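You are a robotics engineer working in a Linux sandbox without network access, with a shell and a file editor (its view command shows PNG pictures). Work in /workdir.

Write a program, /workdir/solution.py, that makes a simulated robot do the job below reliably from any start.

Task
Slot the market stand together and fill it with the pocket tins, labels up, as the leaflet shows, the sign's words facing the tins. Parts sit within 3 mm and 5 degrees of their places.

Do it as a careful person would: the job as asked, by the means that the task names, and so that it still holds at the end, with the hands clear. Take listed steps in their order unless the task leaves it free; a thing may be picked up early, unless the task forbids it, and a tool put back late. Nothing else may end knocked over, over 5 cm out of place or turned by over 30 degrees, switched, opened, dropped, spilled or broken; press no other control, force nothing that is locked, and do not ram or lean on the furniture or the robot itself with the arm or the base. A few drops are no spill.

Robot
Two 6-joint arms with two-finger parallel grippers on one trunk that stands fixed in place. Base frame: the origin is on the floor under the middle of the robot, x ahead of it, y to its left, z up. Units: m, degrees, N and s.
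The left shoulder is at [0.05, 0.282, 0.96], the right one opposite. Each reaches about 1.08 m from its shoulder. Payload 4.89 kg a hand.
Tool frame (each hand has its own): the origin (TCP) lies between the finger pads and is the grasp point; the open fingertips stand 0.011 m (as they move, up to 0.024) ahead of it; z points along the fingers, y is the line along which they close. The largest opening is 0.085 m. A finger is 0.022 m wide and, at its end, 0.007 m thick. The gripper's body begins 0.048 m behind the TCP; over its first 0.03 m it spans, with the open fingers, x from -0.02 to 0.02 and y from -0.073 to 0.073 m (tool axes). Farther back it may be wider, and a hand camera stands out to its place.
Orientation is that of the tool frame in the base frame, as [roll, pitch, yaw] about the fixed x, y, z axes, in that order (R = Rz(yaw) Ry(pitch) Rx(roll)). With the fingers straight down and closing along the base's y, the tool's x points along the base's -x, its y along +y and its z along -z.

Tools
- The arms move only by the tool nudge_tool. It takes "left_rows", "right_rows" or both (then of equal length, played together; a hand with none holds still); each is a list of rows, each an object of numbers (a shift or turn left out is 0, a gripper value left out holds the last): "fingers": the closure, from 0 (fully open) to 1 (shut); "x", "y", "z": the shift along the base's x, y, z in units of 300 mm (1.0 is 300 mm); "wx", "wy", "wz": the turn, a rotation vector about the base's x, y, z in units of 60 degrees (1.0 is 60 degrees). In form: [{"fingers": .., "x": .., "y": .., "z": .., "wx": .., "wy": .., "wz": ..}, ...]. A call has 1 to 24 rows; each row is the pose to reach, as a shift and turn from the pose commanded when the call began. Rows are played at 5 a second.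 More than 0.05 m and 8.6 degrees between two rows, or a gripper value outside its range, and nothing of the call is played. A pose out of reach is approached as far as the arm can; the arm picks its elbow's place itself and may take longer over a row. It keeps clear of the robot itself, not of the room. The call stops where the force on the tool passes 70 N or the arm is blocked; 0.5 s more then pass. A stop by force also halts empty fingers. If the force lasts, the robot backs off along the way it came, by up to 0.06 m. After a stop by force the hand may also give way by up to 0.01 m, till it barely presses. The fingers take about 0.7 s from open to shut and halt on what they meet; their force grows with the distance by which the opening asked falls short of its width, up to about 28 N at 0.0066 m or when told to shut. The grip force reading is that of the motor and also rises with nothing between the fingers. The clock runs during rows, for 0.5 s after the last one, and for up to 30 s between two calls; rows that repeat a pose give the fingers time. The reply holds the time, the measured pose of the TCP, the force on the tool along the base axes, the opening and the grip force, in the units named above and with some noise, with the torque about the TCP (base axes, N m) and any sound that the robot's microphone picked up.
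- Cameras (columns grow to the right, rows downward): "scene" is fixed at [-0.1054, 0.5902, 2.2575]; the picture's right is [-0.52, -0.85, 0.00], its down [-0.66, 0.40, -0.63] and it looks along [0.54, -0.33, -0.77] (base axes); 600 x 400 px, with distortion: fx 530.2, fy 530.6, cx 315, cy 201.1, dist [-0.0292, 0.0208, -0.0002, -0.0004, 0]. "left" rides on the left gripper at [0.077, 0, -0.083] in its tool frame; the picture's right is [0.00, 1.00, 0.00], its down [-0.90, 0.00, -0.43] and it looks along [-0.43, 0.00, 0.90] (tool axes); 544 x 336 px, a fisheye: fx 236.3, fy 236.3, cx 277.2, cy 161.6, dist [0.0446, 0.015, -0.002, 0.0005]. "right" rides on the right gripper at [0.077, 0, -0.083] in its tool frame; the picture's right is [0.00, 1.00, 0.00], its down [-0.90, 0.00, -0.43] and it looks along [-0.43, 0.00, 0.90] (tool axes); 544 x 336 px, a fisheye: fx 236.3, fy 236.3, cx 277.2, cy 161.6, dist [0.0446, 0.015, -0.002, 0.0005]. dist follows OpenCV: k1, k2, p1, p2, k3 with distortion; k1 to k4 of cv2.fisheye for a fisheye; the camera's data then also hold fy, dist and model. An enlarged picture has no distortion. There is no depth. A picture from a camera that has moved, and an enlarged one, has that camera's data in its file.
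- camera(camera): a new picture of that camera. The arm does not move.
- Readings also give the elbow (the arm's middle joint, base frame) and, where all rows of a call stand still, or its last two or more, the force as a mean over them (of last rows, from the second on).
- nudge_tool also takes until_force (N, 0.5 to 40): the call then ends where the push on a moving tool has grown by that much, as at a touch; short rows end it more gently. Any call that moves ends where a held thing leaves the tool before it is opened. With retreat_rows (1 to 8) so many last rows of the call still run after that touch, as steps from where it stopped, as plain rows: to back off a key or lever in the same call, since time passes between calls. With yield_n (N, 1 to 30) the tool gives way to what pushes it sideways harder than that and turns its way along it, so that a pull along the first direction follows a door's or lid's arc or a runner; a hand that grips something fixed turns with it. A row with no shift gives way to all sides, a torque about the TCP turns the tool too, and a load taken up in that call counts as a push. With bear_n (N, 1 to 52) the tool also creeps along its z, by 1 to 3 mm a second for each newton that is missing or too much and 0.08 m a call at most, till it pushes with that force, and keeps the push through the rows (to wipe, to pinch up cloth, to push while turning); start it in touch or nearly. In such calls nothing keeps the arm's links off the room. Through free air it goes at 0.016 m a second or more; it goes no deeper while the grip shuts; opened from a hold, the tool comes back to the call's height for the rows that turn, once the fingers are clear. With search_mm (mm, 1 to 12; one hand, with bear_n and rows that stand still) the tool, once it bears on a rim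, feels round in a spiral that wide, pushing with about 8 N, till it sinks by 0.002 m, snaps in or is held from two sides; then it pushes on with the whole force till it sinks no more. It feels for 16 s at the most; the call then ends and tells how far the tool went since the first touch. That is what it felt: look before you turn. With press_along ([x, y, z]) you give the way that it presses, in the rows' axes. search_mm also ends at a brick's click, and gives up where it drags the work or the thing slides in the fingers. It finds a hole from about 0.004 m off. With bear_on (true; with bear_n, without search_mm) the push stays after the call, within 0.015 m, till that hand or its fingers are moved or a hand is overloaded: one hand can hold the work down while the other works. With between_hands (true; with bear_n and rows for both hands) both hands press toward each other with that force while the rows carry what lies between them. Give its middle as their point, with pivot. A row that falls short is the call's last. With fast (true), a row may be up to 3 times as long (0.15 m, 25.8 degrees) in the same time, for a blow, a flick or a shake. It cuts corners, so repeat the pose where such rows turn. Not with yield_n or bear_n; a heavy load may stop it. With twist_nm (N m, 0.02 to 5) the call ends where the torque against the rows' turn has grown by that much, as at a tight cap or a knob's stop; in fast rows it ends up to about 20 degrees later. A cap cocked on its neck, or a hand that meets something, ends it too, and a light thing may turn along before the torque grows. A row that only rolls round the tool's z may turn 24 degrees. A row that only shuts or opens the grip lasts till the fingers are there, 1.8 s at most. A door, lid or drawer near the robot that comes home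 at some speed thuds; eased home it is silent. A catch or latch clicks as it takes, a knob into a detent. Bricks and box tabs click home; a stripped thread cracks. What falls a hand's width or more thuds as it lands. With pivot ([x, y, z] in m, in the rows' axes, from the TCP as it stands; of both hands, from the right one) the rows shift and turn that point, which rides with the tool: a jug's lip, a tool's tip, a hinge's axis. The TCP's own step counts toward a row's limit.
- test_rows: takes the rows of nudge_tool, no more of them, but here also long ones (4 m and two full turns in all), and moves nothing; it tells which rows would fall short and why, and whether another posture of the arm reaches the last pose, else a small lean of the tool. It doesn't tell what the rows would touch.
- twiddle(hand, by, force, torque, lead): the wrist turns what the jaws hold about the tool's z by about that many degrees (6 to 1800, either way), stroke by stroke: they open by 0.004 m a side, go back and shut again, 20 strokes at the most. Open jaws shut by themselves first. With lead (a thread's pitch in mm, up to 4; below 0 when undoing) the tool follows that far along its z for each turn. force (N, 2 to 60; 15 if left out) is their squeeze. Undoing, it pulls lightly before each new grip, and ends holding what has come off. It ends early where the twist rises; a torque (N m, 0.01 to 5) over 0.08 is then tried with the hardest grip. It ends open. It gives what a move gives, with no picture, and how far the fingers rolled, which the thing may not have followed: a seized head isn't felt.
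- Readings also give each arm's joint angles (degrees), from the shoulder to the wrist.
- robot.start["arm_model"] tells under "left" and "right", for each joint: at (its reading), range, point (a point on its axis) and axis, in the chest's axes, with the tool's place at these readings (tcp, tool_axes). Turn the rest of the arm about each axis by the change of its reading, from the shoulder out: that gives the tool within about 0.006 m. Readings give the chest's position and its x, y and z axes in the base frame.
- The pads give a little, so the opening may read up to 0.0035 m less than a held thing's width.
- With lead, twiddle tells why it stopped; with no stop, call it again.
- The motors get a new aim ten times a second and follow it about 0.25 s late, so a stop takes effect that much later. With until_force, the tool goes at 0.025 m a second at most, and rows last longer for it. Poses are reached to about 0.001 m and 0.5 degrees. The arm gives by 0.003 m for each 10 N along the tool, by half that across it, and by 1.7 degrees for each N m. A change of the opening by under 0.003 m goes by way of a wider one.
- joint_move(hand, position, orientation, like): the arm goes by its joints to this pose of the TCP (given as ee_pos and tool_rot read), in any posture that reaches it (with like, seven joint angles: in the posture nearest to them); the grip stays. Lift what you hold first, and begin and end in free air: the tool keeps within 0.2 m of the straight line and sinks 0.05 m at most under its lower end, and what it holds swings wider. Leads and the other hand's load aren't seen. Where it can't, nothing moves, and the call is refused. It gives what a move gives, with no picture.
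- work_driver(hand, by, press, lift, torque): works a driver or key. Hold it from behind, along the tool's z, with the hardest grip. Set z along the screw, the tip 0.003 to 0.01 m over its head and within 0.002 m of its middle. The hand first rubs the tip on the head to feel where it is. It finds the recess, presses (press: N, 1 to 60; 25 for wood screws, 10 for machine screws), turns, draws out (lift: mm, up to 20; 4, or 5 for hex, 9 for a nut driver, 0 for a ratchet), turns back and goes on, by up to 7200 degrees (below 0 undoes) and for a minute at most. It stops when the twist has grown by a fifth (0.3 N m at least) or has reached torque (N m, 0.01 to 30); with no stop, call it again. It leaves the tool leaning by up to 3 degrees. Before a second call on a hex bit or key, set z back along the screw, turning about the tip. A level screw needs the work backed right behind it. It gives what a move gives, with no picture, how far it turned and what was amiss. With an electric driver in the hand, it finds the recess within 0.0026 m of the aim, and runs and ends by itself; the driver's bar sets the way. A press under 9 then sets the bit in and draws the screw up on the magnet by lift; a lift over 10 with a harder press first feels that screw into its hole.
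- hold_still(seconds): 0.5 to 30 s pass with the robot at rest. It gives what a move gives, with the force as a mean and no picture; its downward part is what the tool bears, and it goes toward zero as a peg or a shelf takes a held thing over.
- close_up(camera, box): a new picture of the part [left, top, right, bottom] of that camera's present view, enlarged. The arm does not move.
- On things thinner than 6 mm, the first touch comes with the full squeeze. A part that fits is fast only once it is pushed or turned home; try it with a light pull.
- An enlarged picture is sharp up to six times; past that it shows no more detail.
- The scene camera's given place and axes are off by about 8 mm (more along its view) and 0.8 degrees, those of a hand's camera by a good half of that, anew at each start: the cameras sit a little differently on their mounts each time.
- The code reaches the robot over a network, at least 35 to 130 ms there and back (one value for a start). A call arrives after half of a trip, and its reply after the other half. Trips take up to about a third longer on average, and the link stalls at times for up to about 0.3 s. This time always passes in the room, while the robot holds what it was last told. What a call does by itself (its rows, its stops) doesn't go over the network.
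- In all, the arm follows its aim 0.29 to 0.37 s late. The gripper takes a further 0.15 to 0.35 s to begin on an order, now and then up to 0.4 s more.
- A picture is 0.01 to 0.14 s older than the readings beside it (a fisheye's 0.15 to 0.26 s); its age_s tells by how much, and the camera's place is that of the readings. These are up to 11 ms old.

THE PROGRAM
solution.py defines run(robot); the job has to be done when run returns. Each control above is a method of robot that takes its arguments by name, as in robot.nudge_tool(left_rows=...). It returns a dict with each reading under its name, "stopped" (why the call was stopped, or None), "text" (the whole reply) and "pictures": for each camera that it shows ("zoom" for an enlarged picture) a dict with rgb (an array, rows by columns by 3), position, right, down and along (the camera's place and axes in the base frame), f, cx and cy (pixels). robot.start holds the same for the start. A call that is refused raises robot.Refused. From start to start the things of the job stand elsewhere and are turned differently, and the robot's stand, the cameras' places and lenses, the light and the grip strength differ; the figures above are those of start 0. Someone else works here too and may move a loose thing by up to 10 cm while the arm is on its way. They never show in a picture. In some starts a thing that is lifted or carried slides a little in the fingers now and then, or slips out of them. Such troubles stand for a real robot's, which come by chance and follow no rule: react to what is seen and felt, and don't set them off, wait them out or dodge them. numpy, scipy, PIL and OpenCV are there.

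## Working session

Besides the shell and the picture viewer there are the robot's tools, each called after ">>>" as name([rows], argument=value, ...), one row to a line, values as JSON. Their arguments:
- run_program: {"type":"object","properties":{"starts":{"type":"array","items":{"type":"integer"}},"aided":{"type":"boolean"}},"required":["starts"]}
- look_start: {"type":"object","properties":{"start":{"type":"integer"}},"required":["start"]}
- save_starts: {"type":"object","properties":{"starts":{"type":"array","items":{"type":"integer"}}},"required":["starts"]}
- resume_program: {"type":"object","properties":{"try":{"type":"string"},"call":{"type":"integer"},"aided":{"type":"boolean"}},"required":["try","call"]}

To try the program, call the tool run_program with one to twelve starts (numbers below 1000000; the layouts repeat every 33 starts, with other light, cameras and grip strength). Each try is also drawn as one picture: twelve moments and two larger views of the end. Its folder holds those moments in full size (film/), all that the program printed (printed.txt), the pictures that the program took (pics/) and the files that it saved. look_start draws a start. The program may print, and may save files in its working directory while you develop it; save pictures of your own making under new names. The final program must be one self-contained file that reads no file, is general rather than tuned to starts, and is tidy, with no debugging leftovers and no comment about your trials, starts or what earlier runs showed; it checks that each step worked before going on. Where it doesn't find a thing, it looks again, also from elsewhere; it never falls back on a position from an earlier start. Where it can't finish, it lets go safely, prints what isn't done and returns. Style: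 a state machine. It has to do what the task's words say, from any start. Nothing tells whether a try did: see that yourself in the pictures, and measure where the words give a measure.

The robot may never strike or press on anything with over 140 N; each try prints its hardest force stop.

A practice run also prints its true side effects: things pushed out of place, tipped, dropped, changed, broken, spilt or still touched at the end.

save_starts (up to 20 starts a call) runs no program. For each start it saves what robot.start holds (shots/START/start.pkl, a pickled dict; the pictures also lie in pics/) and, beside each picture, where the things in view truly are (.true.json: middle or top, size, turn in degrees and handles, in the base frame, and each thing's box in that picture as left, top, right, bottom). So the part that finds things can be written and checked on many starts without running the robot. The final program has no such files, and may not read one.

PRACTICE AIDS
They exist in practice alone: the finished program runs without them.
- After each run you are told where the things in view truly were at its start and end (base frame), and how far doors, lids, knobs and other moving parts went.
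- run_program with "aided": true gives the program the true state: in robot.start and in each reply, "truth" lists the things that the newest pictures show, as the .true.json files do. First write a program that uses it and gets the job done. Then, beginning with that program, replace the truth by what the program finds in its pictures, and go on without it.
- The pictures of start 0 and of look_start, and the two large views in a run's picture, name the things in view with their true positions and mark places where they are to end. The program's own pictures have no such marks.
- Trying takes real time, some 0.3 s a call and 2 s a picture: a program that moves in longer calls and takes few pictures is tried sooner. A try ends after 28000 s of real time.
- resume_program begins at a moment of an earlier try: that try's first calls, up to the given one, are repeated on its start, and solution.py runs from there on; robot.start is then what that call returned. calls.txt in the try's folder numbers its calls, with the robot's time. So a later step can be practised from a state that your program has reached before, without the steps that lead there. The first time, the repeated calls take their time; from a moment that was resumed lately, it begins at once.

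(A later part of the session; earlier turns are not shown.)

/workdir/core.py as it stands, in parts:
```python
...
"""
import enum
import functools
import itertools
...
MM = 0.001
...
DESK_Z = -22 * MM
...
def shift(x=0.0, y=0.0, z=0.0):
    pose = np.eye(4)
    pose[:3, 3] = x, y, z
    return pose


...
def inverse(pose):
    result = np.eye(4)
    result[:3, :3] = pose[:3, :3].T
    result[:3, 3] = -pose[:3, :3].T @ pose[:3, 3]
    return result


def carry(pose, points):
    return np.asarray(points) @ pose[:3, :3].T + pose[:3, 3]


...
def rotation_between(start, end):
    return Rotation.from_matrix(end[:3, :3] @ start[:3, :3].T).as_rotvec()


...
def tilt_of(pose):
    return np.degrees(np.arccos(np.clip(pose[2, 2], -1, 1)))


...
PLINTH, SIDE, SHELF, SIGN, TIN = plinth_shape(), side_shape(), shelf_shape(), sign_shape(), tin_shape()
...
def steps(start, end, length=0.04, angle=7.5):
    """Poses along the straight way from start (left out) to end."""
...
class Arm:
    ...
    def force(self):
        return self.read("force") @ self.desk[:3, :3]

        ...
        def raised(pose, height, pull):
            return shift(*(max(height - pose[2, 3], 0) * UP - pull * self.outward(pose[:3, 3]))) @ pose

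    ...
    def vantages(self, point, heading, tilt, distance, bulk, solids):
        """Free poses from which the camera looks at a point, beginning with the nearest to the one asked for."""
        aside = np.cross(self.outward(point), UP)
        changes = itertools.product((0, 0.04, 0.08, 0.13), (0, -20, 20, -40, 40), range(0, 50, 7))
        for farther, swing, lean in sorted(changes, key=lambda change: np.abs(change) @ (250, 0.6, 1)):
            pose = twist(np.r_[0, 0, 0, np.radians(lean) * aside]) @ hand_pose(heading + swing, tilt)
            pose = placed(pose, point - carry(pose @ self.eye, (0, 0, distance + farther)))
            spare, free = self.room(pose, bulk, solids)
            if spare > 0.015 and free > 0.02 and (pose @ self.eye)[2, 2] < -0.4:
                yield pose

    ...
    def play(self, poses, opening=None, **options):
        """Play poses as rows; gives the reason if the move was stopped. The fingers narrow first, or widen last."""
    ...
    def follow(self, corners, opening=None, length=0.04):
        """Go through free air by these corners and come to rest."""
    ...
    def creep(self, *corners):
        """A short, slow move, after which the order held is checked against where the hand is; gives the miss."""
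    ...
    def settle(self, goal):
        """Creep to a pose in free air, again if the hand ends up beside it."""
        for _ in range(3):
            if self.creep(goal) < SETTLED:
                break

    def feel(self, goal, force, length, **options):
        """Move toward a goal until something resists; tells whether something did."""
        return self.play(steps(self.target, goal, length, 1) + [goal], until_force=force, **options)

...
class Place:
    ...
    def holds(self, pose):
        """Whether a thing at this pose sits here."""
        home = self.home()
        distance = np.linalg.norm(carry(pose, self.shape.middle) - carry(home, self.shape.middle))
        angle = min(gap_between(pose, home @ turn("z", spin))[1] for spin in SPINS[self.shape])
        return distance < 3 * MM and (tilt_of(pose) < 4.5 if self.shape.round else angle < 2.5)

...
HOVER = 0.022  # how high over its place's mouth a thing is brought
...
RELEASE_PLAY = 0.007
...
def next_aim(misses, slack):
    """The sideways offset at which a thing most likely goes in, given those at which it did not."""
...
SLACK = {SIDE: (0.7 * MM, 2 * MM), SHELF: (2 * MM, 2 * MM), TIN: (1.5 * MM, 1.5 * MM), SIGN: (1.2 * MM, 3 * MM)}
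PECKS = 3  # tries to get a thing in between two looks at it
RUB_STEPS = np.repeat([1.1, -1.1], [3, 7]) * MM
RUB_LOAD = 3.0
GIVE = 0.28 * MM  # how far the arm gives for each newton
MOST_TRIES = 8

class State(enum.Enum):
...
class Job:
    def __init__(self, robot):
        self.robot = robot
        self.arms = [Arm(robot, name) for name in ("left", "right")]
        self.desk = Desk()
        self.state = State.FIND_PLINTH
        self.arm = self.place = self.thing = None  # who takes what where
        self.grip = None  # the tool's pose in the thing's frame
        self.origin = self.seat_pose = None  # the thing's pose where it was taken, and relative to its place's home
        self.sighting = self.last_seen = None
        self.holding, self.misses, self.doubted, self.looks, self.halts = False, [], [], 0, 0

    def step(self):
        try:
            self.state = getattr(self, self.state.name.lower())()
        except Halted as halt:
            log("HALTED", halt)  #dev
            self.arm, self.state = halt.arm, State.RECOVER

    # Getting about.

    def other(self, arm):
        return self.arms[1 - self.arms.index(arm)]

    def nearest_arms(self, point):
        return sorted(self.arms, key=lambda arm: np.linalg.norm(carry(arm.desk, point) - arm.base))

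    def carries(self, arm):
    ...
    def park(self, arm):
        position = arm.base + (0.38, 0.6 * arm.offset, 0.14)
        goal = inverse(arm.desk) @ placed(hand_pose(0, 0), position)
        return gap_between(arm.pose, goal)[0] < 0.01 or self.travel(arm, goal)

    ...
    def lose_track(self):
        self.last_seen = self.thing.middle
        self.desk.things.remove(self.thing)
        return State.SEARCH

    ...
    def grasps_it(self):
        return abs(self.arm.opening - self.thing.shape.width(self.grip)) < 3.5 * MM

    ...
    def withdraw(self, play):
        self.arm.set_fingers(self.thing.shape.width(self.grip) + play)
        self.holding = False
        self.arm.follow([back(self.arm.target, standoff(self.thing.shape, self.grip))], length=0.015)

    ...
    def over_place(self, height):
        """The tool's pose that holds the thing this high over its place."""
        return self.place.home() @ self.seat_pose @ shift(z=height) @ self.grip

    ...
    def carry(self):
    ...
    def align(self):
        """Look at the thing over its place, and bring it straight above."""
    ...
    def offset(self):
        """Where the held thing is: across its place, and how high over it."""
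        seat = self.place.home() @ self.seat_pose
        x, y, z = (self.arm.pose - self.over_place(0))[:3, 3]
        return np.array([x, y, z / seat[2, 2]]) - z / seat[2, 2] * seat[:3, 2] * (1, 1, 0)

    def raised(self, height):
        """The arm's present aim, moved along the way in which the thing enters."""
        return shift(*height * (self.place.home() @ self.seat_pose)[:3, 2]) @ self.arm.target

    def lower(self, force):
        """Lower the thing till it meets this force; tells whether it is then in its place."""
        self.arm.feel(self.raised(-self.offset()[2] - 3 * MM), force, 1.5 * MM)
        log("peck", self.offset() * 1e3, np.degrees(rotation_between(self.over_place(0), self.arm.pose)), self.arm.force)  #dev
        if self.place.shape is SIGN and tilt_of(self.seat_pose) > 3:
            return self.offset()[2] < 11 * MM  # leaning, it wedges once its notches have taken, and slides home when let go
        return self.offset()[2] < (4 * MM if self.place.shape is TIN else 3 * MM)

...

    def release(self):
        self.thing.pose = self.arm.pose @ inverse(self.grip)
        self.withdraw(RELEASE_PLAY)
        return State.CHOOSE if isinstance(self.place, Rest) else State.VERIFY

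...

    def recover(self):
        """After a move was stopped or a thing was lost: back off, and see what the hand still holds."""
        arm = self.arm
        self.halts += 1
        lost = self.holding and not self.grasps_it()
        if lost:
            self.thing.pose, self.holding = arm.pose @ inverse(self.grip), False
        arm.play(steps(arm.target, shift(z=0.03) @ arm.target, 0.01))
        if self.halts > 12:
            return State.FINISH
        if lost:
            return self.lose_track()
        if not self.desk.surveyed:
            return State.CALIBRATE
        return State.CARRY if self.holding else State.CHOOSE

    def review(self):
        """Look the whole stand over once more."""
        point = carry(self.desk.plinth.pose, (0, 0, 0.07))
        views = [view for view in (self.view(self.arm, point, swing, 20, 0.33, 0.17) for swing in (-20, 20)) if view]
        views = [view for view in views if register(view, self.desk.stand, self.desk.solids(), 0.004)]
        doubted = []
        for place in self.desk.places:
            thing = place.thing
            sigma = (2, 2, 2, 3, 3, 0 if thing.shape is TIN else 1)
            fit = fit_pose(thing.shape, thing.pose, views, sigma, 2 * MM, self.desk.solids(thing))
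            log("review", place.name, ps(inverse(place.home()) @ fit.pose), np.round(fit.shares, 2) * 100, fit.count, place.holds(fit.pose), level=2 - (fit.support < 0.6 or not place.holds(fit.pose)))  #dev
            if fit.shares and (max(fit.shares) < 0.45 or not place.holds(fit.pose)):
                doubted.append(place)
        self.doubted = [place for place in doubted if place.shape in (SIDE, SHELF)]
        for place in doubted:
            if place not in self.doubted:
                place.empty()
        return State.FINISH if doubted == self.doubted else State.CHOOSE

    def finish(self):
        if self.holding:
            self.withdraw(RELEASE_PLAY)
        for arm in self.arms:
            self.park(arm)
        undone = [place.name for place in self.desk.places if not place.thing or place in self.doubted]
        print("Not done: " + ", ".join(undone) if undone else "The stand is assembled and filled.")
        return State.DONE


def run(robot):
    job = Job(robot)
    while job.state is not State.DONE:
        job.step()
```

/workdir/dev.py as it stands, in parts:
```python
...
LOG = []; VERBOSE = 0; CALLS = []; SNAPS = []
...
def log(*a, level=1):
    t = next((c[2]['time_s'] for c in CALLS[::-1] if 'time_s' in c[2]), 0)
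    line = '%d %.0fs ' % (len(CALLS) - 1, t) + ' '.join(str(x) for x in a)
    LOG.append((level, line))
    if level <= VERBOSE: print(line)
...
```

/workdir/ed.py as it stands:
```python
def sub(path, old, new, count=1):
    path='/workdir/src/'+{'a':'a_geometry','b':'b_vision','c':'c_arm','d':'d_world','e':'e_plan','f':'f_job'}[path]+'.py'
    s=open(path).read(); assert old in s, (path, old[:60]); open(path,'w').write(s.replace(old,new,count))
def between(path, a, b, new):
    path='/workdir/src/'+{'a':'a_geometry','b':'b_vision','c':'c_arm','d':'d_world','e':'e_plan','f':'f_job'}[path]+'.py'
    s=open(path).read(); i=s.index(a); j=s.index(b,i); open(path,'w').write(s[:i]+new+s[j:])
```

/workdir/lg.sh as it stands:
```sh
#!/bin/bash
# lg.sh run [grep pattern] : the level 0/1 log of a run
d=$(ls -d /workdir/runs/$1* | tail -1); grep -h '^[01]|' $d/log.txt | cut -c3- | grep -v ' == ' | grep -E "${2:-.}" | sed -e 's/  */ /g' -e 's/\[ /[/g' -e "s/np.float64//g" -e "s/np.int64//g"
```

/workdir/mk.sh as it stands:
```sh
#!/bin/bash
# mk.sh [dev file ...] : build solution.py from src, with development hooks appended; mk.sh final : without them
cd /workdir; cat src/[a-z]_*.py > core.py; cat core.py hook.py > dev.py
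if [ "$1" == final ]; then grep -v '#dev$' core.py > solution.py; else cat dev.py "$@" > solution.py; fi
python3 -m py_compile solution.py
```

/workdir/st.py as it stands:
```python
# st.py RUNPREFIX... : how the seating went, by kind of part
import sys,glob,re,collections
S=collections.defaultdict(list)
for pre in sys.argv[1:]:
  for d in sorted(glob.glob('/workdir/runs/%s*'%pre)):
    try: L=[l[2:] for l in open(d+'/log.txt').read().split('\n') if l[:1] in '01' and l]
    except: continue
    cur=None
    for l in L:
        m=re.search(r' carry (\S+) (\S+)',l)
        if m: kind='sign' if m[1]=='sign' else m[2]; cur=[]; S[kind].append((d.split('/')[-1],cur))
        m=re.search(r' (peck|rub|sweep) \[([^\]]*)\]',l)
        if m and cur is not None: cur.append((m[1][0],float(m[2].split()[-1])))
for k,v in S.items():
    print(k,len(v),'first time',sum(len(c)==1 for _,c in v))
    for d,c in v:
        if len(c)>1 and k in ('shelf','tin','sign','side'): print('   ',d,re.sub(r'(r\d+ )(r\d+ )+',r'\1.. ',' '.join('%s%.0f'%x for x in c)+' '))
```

```bash
cd /workdir && cat > /tmp/e.py <<'E'
from ed import *
sub('f','''RUB_STEPS = np.repeat([1.1, -1.1], [3, 7]) * MM
RUB_LOAD = 3.0
''','''RUB_STEP, RUB_STEPS, RUB_LOAD = 1.1 * MM, 14, 3.0
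''')
between('f','    def lower(self, force):','    def release(self):','''    def lower(self, force, **options):
        """Lower the thing till it meets this force; tells whether it is then in its place."""
        self.arm.feel(self.raised(-self.offset()[2] - 3 * MM), force, 1.5 * MM, **options)
        log("peck", self.offset() * 1e3, np.degrees(rotation_between(self.over_place(0), self.arm.pose)), self.arm.force)  #dev
        if self.place.shape is SIGN and tilt_of(self.seat_pose) > 3:
            return self.offset()[2] < 11 * MM  # leaning, it wedges once its notches have taken, and slides home when let go
        return self.offset()[2] < (4 * MM if self.place.shape is TIN else 3 * MM)

    def press(self):
        """Lower the thing, and press harder once it has entered; tells whether it is then in its place."""
        if self.place.shape is SIDE:
            return self.lower(10, yield_n=2)
        return self.lower(4) or (self.offset()[2] < self.place.depth - 4 * MM and self.lower(8))

    def rub(self, direction):
        """Slide the sign along in the forks till its notches take. The sides lean along with it at first."""
        arm = self.arm
        arm.creep(self.raised(3 * MM), shift(y=-2 * MM * direction) @ self.raised(3 * MM))
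        if self.lower(RUB_LOAD):
            return True
        for _ in range(RUB_STEPS):
            goal = shift(y=RUB_STEP * direction) @ self.raised((arm.force[2] - RUB_LOAD) * GIVE)
            arm.play(steps(arm.target, goal, 0.4 * MM) + [goal] * 2)
            log("  rub", self.offset() * 1e3, arm.force)  #dev
            if (arm.force[2] < RUB_LOAD / 3 or abs(arm.force[1]) > 2 * RUB_LOAD) and self.lower(4):
                return True
        return False

    def seat(self):
        """Lower the thing into its place; if it stops short, try a little beside."""
        arm, place = self.arm, self.place
        for _ in range(PECKS):
            if self.misses:
                aside = shift(*next_aim(self.misses, SLACK[place.shape]))
                arm.creep(aside @ self.over_place(place.depth + 3 * MM))
            seated, miss = self.press(), self.offset()
            if not seated and place.shape is SIGN and miss[2] < place.depth - 4 * MM:
                seated = self.rub((-1) ** len(self.misses))
            if not self.grasps_it():
                return State.RECOVER
            if seated:
                return State.RELEASE
            self.misses.append(miss[:2])
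            on_rim = abs(self.offset()[2] - place.depth) < 3 * MM
            if on_rim and place.shape in (TIN, SHELF) and (len(self.misses) >= 2 * PECKS or isinstance(place, Rest)):
                return State.RELEASE  # it lies steady where it is, and can be taken up again
            arm.follow([self.raised(max(place.depth - self.offset()[2], 0) + 3 * MM)], length=0.008)
            if not on_rim:
                break  # it may have swivelled or slid in the fingers
        arm.follow([self.raised(HOVER / 2)], length=0.008)
        return State.ALIGN

''')
E
python3 /tmp/e.py 2>&1 || (cp /tmp/e.py ./_e.py && python3 _e.py)
cat > exp4.py <<'E'

_init = Job.__init__
def _new(self, robot):
    _init(self, robot); self.desk.places = [p for p in self.desk.places if p.shape is not TIN]
Job.__init__ = _new
_seat = Job.seat
def _trials(job):
    arm, place = job.arm, job.place
    if place.shape is SIGN and not getattr(job, 'tried', 0):
        job.tried = 1
        for dy, way in ((0, 1), (0, -1), (1, 1), (-1, -1), (0, 1)):
            arm.settle(shift(y=dy * MM) @ job.over_place(place.depth + 3 * MM))
            n = len(LOG); ok = job.rub(way)
            print('trial', dy, way, ok, ' '.join('%s%.0f/%.0f' % (l.split()[2][0], *np.array(l.split('[')[1].split(']')[0].split(), float)[1:]) for _, l in LOG[n:] if 'peck' in l or 'rub' in l), arm.force)
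            if ok: arm.creep(job.over_place(job.offset()[2]))
            arm.creep(job.raised(place.depth + 6 * MM - job.offset()[2]))
            job.looks = 1; job.align()
    return _seat(job)
Job.seat = _trials
E
./mk.sh exp4.py
```

```text
(no output)
```

```bash
cd /workdir && grep -c "def press" src/f_job.py solution.py; rm -f _e.py
```

```text
src/f_job.py:1
solution.py:1
```

>>> run_program(starts=[100,104,108,111])

```text
start 100: the program ran to its end; ended at 166 s after 66 calls; force stops 0; side effects: none; picture: runs/020_start100/film.png
truly, at the start (base frame, m): stand plinth middle [0.838, 0.002, 0.751], turned -90.0 degrees; stepped side middle [0.837, -0.368, 0.825], turned -90.0 degrees; stepped side middle [0.837, -0.42, 0.825], turned -90.0 degrees; tin shelf middle [0.815, 0.405, 0.762], turned 5.0 degrees; calendula pocket tin middle [1.01, -0.337, 0.749], turned 90.0 degrees; calendula pocket tin middle [0.753, -0.31, 0.758], turned -53.0 degrees; calendula pocket tin middle [0.913, -0.19, 0.758], turned -16.0 degrees; tin shelf middle [0.822, 0.327, 0.762], turned 5.0 degrees; comfrey pocket tin middle [0.683, -0.383, 0.754], turned 65.0 degrees; comfrey pocket tin middle [0.665, -0.313, 0.749], turned 136.0 degrees; comfrey pocket tin middle [0.685, -0.195, 0.755], turned 91.0 degrees; tin shelf middle [0.829, 0.249, 0.762], turned 5.0 degrees; lavender pocket tin middle [0.833, -0.19, 0.758], turned 110.0 degrees; lavender pocket tin middle [0.753, -0.25, 0.758], turned 147.0 degrees; lavender pocket tin middle [0.913, -0.31, 0.758], turned -176.0 degrees; green sign middle [0.835, 0.18, 0.78], turned 5.0 degrees
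truly, at the end (base frame, m): stand plinth middle [0.838, 0.002, 0.751], turned -90.0 degrees; stepped side middle [0.846, 0.1, 0.824], turned -90.0 degrees; stepped side middle [0.837, -0.421, 0.825], turned -90.0 degrees; tin shelf middle [0.815, 0.405, 0.762], turned 5.0 degrees; calendula pocket tin middle [1.01, -0.337, 0.749], turned 90.0 degrees; calendula pocket tin middle [0.753, -0.311, 0.758], turned -53.0 degrees; calendula pocket tin middle [0.913, -0.191, 0.758], turned -16.0 degrees; tin shelf middle [0.822, 0.327, 0.762], turned 5.0 degrees; comfrey pocket tin middle [0.683, -0.384, 0.754], turned 64.0 degrees; comfrey pocket tin middle [0.665, -0.313, 0.749], turned 136.0 degrees; comfrey pocket tin middle [0.685, -0.196, 0.755], turned 90.0 degrees; tin shelf middle [0.829, 0.249, 0.762], turned 5.0 degrees; lavender pocket tin middle [0.833, -0.191, 0.758], turned 110.0 degrees; lavender pocket tin middle [0.753, -0.251, 0.758], turned 147.0 degrees; lavender pocket tin middle [0.913, -0.311, 0.758], turned -176.0 degrees; green sign middle [0.835, 0.18, 0.78], turned 5.0 degrees
Not done: right side, lowest shelf, middle shelf, top shelf, sign
66 166s cpu 66 s

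start 104: the program ran to its end; ended at 458 s after 210 calls; force stops 0; side effects: none; picture: runs/020_start104/film.png
truly, at the start (base frame, m): stand plinth middle [0.662, 0.523, 0.751], turned -45.0 degrees; stepped side middle [0.923, 0.261, 0.825], turned -45.0 degrees; stepped side middle [0.96, 0.224, 0.825], turned -45.0 degrees; tin shelf middle [0.369, 0.785, 0.762], turned 44.0 degrees; calendula pocket tin middle [0.837, 0.342, 0.758], turned -45.0 degrees; calendula pocket tin middle [0.822, 0.243, 0.758], turned -8.0 degrees; calendula pocket tin middle [0.601, 0.335, 0.749], turned 86.0 degrees; tin shelf middle [0.423, 0.729, 0.762], turned 44.0 degrees; comfrey pocket tin middle [0.704, 0.216, 0.749], turned 100.0 degrees; comfrey pocket tin middle [0.795, 0.167, 0.754], turned 131.0 degrees; comfrey pocket tin middle [0.682, 0.294, 0.756], turned 161.0 degrees; tin shelf middle [0.478, 0.673, 0.762], turned 44.0 degrees; lavender pocket tin middle [0.794, 0.384, 0.758], turned 155.0 degrees; lavender pocket tin middle [0.78, 0.285, 0.758], turned -168.0 degrees; lavender pocket tin middle [0.936, 0.356, 0.758], turned -131.0 degrees; green sign middle [0.527, 0.623, 0.78], turned 44.0 degrees
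truly, at the end (base frame, m): stand plinth middle [0.662, 0.523, 0.751], turned -45.0 degrees; stepped side middle [0.598, 0.598, 0.824], turned -45.0 degrees; stepped side middle [0.737, 0.459, 0.824], turned -45.0 degrees; tin shelf middle [0.617, 0.478, 0.787], turned -45.0 degrees; calendula pocket tin middle [0.837, 0.342, 0.758], turned -45.0 degrees; calendula pocket tin middle [0.822, 0.243, 0.758], turned -8.0 degrees; calendula pocket tin middle [0.601, 0.335, 0.749], turned 86.0 degrees; tin shelf middle [0.658, 0.52, 0.817], turned -45.0 degrees; comfrey pocket tin middle [0.704, 0.216, 0.749], turned 100.0 degrees; comfrey pocket tin middle [0.795, 0.167, 0.754], turned 131.0 degrees; comfrey pocket tin middle [0.682, 0.294, 0.756], turned 161.0 degrees; tin shelf middle [0.7, 0.56, 0.847], turned -45.0 degrees; lavender pocket tin middle [0.794, 0.384, 0.758], turned 155.0 degrees; lavender pocket tin middle [0.78, 0.285, 0.758], turned -168.0 degrees; lavender pocket tin middle [0.936, 0.356, 0.758], turned -131.0 degrees; green sign middle [0.729, 0.591, 0.899], turned -45.0 degrees
trial 0 1 True p-2/12 r-0/12 r1/12 r1/12 r2/12 r4/12 r5/12 p5/12 r6/12 p6/0 [-0.1 -0.6  1.2]
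trial 0 -1 True p1/12 r1/12 p1/12 r-0/12 p-0/0 [ 0.1 -0.2  0.9]
trial 1 1 True p-1/0 [0.7 0.6 0.8]
trial -1 -1 True p0/0 [ 0.1 -0.1  0.1]
trial 0 1 True p-2/12 r-1/12 r0/12 r2/12 r2/12 r4/12 r5/12 r6/12 r7/11 p7/-0 [-0.4 -0.1  0.3]
The stand is assembled and filled.
210 458s cpu 70 s

start 108: the program ran to its end; ended at 160 s after 67 calls; force stops 0; side effects: none; picture: runs/020_start108/film.png
truly, at the start (base frame, m): stand plinth middle [0.838, 0.002, 0.751], turned -90.0 degrees; stepped side middle [0.837, -0.368, 0.825], turned -90.0 degrees; stepped side middle [0.837, -0.42, 0.825], turned -90.0 degrees; tin shelf middle [0.804, 0.41, 0.762], turned 8.0 degrees; calendula pocket tin middle [0.65, -0.004, 0.749], turned -72.0 degrees; calendula pocket tin middle [0.689, -0.355, 0.756], turned 166.0 degrees; calendula pocket tin middle [0.913, -0.19, 0.758], turned -16.0 degrees; tin shelf middle [0.815, 0.333, 0.762], turned 8.0 degrees; comfrey pocket tin middle [0.651, -0.274, 0.749], turned -98.0 degrees; comfrey pocket tin middle [0.716, -0.16, 0.758], turned 105.0 degrees; comfrey pocket tin middle [0.913, -0.25, 0.758], turned 84.0 degrees; tin shelf middle [0.825, 0.256, 0.762], turned 8.0 degrees; lavender pocket tin middle [0.784, -0.173, 0.758], turned -108.0 degrees; lavender pocket tin middle [0.753, -0.25, 0.758], turned 147.0 degrees; lavender pocket tin middle [0.913, -0.31, 0.758], turned -176.0 degrees; green sign middle [0.835, 0.186, 0.78], turned 8.0 degrees
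truly, at the end (base frame, m): stand plinth middle [0.838, 0.002, 0.751], turned -90.0 degrees; stepped side middle [0.846, 0.099, 0.824], turned -90.0 degrees; stepped side middle [0.837, -0.42, 0.825], turned -90.0 degrees; tin shelf middle [0.804, 0.41, 0.762], turned 8.0 degrees; calendula pocket tin middle [0.65, -0.004, 0.749], turned -72.0 degrees; calendula pocket tin middle [0.689, -0.355, 0.756], turned 166.0 degrees; calendula pocket tin middle [0.913, -0.19, 0.758], turned -16.0 degrees; tin shelf middle [0.815, 0.333, 0.762], turned 8.0 degrees; comfrey pocket tin middle [0.651, -0.274, 0.749], turned -98.0 degrees; comfrey pocket tin middle [0.716, -0.16, 0.758], turned 105.0 degrees; comfrey pocket tin middle [0.913, -0.25, 0.758], turned 84.0 degrees; tin shelf middle [0.825, 0.256, 0.762], turned 8.0 degrees; lavender pocket tin middle [0.784, -0.173, 0.758], turned -108.0 degrees; lavender pocket tin middle [0.753, -0.25, 0.758], turned 147.0 degrees; lavender pocket tin middle [0.913, -0.31, 0.758], turned -176.0 degrees; green sign middle [0.835, 0.186, 0.78], turned 8.0 degrees
Not done: right side, lowest shelf, middle shelf, top shelf, sign
67 160s cpu 54 s

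start 111: the program ran to its end; ended at 479 s after 228 calls; force stops 0; side effects: none; picture: runs/020_start111/film.png
truly, at the start (base frame, m): stand plinth middle [0.888, -0.048, 0.751], turned -90.0 degrees; stepped side middle [0.892, -0.411, 0.825], turned -93.0 degrees; stepped side middle [0.89, -0.462, 0.825], turned -93.0 degrees; tin shelf middle [0.869, 0.354, 0.762], turned -2.0 degrees; calendula pocket tin middle [0.894, -0.292, 0.758], turned -93.0 degrees; calendula pocket tin middle [0.798, -0.299, 0.758], turned -64.0 degrees; calendula pocket tin middle [0.977, -0.237, 0.758], turned -19.0 degrees; tin shelf middle [0.866, 0.276, 0.762], turned -2.0 degrees; comfrey pocket tin middle [0.718, 0.04, 0.749], turned 154.0 degrees; comfrey pocket tin middle [0.891, -0.352, 0.758], turned 44.0 degrees; comfrey pocket tin middle [0.974, -0.296, 0.758], turned 81.0 degrees; tin shelf middle [0.863, 0.199, 0.762], turned -2.0 degrees; lavender pocket tin middle [0.857, -0.217, 0.758], turned -158.0 degrees; lavender pocket tin middle [0.717, -0.152, 0.749], turned 125.0 degrees; lavender pocket tin middle [0.971, -0.356, 0.758], turned -179.0 degrees; green sign middle [0.86, 0.129, 0.78], turned -2.0 degrees
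truly, at the end (base frame, m): stand plinth middle [0.888, -0.048, 0.751], turned -90.0 degrees; stepped side middle [0.896, -0.146, 0.824], turned -90.0 degrees; stepped side middle [0.896, 0.05, 0.824], turned -90.0 degrees; tin shelf middle [0.825, -0.047, 0.787], turned -90.0 degrees; calendula pocket tin middle [0.894, -0.292, 0.758], turned -93.0 degrees; calendula pocket tin middle [0.798, -0.299, 0.758], turned -64.0 degrees; calendula pocket tin middle [0.977, -0.237, 0.758], turned -19.0 degrees; tin shelf middle [0.883, -0.048, 0.817], turned -90.0 degrees; comfrey pocket tin middle [0.718, 0.04, 0.749], turned 154.0 degrees; comfrey pocket tin middle [0.891, -0.352, 0.758], turned 44.0 degrees; comfrey pocket tin middle [0.974, -0.296, 0.758], turned 81.0 degrees; tin shelf middle [0.941, -0.048, 0.847], turned 90.0 degrees; lavender pocket tin middle [0.857, -0.217, 0.758], turned -158.0 degrees; lavender pocket tin middle [0.717, -0.152, 0.749], turned 125.0 degrees; lavender pocket tin middle [0.971, -0.356, 0.758], turned -179.0 degrees; green sign middle [0.983, -0.048, 0.899], turned -90.0 degrees
trial 0 1 True p-2/21 r-1/22 p-0/21 r0/21 r1/21 r2/20 r4/20 r4/20 p5/20 r6/20 r6/20 r7/20 p7/19 r9/19 r10/18 p9/10 [-1.5  0.4  0.6]
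trial 0 -1 True p2/28 r0/27 p-0/9 [-2.1  0.3  0.2]
trial 1 1 True p-1/22 r-0/22 p0/21 r2/21 p1/16 r2/16 p3/9 [-1.9  0.3  0.1]
trial -1 -1 True p1/10 [-1.9  0.6 -1.2]
trial 0 1 True p-2/28 r-0/27 p-0/10 [-1.4 -0.9 -0.7]
The stand is assembled and filled.
228 479s cpu 72 s
```

```bash
cd /workdir && ./lg.sh 020_start100 | tail -22 | cut -c1-170; python3 st.py 020
```

```text
51 126s right side cost 1.9 ('right', '[0.2 -422.7 -13. ] [-0.2 -0. -0.1]', '[25. 0. 58.] [180. 15. 180.]')
51 126s inspect None
53 131s found side [-0.1 -422.9 -13. ] [-0.2 -0. -0.2] 0.84 318
53 131s right side cost 1.8 ('right', '[-0.1 -422.9 -13. ] [-0.2 -0. -0.2]', '[25. 0. 58.] [180. 15. 180.]')
53 131s inspect None
55 135s found side [0. -422.9 -13. ] [-0.3 -0. -0.2] 0.83 313
55 135s right side cost 1.8 ('right', '[0. -422.9 -13. ] [-0.3 -0. -0.2]', '[25. 0. 58.] [180. 15. 180.]')
55 135s inspect None
57 140s found side [0. -423. -12.8] [-0.2 -0. -0.2] 0.84 317
57 140s right side cost 1.9 ('right', '[0. -423. -12.8] [-0.2 -0. -0.2]', '[25. 0. 58.] [-180. 15. -180.]')
57 140s inspect None
59 144s found side [-0. -423. -12.8] [-0.2 -0. -0.2] 0.84 316
59 144s right side cost 1.9 ('right', '[-0. -423. -12.8] [-0.2 -0. -0.2]', '[25. -0. 58.] [-180. 15. -180.]')
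59 144s inspect None
61 149s found side [-0. -423. -12.8] [-0.2 -0. -0.2] 0.84 319
61 149s right side cost 1.9 ('right', '[-0. -423. -12.8] [-0.2 -0. -0.2]', '[25. -0. 58.] [180. 15. 180.]')
61 149s inspect None
63 154s found side [0.1 -423. -12.8] [-0.2 -0. -0.2] 0.84 317
63 154s right side cost 1.9 ('right', '[0.1 -423. -12.8] [-0.2 -0. -0.2]', '[25. 0. 58.] [-180. 15. -180.]')
63 154s inspect None
65 159s found side [0.1 -423. -12.9] [-0.2 -0. -0.1] 0.84 316
66 166s cpu 66 s
side 6 first time 6
shelf 6 first time 5
    020_start111 p7 p-2 
sign 2 first time 0
    020_start104 p12 r12 .. p12 r12 p0 p12 r12 p12 r12 p0 p0 p0 p12 r12 .. p-0 p0 
    020_start111 p21 r22 p21 r21 .. p20 r20 .. p19 r19 .. p10 p28 r27 p9 p22 r22 p21 r21 p16 r16 p9 p10 p28 r27 p10 p9 
```

```bash
cd /workdir && cat > _e.py <<'E'
from ed import *
sub('c','(0, -20, 20, -40, 40), range(0, 50, 7))','(0, -20, 20, -40, 40, -65, 65, -90, 90), range(0, 50, 7))')
sub('a','import enum\n','import contextlib\nimport enum\n')
between('f','    def step(self):','    # Getting about.','''    def step(self):
        try:
            self.state = getattr(self, self.state.name.lower())()
        except Halted as halt:
            log("HALTED", halt)  #dev
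            if self.state in (State.APPROACH, State.GRASP):
                self.thing.failed.append(self.thing.pose @ self.grip)
            self.halted, self.state = halt.arm, State.RECOVER
        except self.robot.Refused as refusal:
            print("Refused:", refusal)
            self.state = State.DONE if self.state is State.FINISH else State.RECOVER

''')
sub('f','''        self.sighting = self.last_seen = None
''','''        self.sighting = self.last_seen = self.halted = None
''')
between('f','    def recover(self):','    def review(self):','''    def recover(self):
        """After a move was stopped or a thing was lost: back off, and see what the hand still holds."""
        arm, self.halted = self.halted, None
        self.halts += 1
        lost = self.holding and not self.grasps_it()
        if lost:
            self.thing.pose, self.holding = self.arm.pose @ inverse(self.grip), False
        if self.halts > MOST_HALTS:
            return State.FINISH
        if arm:
            arm.play(steps(arm.target, shift(z=0.03) @ arm.target, 0.01))
        if lost:
            return self.lose_track()
        if not self.desk.surveyed:
            return State.CALIBRATE
        return State.CARRY if self.holding else State.CHOOSE

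''')
between('f','    def finish(self):','def run(robot):','''    def finish(self):
        """Set down whatever is still held, clear the hands, and tell what isn't done."""
        if self.holding:
            lowest = carry(self.arm.target @ inverse(self.grip), self.thing.shape.skin)[:, 2].min()
            self.arm.feel(shift(z=DESK_Z - lowest) @ self.arm.target, 4, 0.005)
            self.thing.pose = self.arm.pose @ inverse(self.grip)
            with contextlib.suppress(Halted):
                self.withdraw(RELEASE_PLAY)
        for arm in self.arms:
            with contextlib.suppress(Halted):
                self.park(arm)
        undone = [place.name for place in self.desk.places if not place.thing or place in self.doubted]
        print("Not done: " + ", ".join(undone) if undone else "The stand is assembled and filled.")
        return State.DONE


''')
sub('f','MOST_TRIES = 8','MOST_TRIES, MOST_HALTS = 8, 12')
E
python3 _e.py && ./mk.sh
```

```text
(no output)
```

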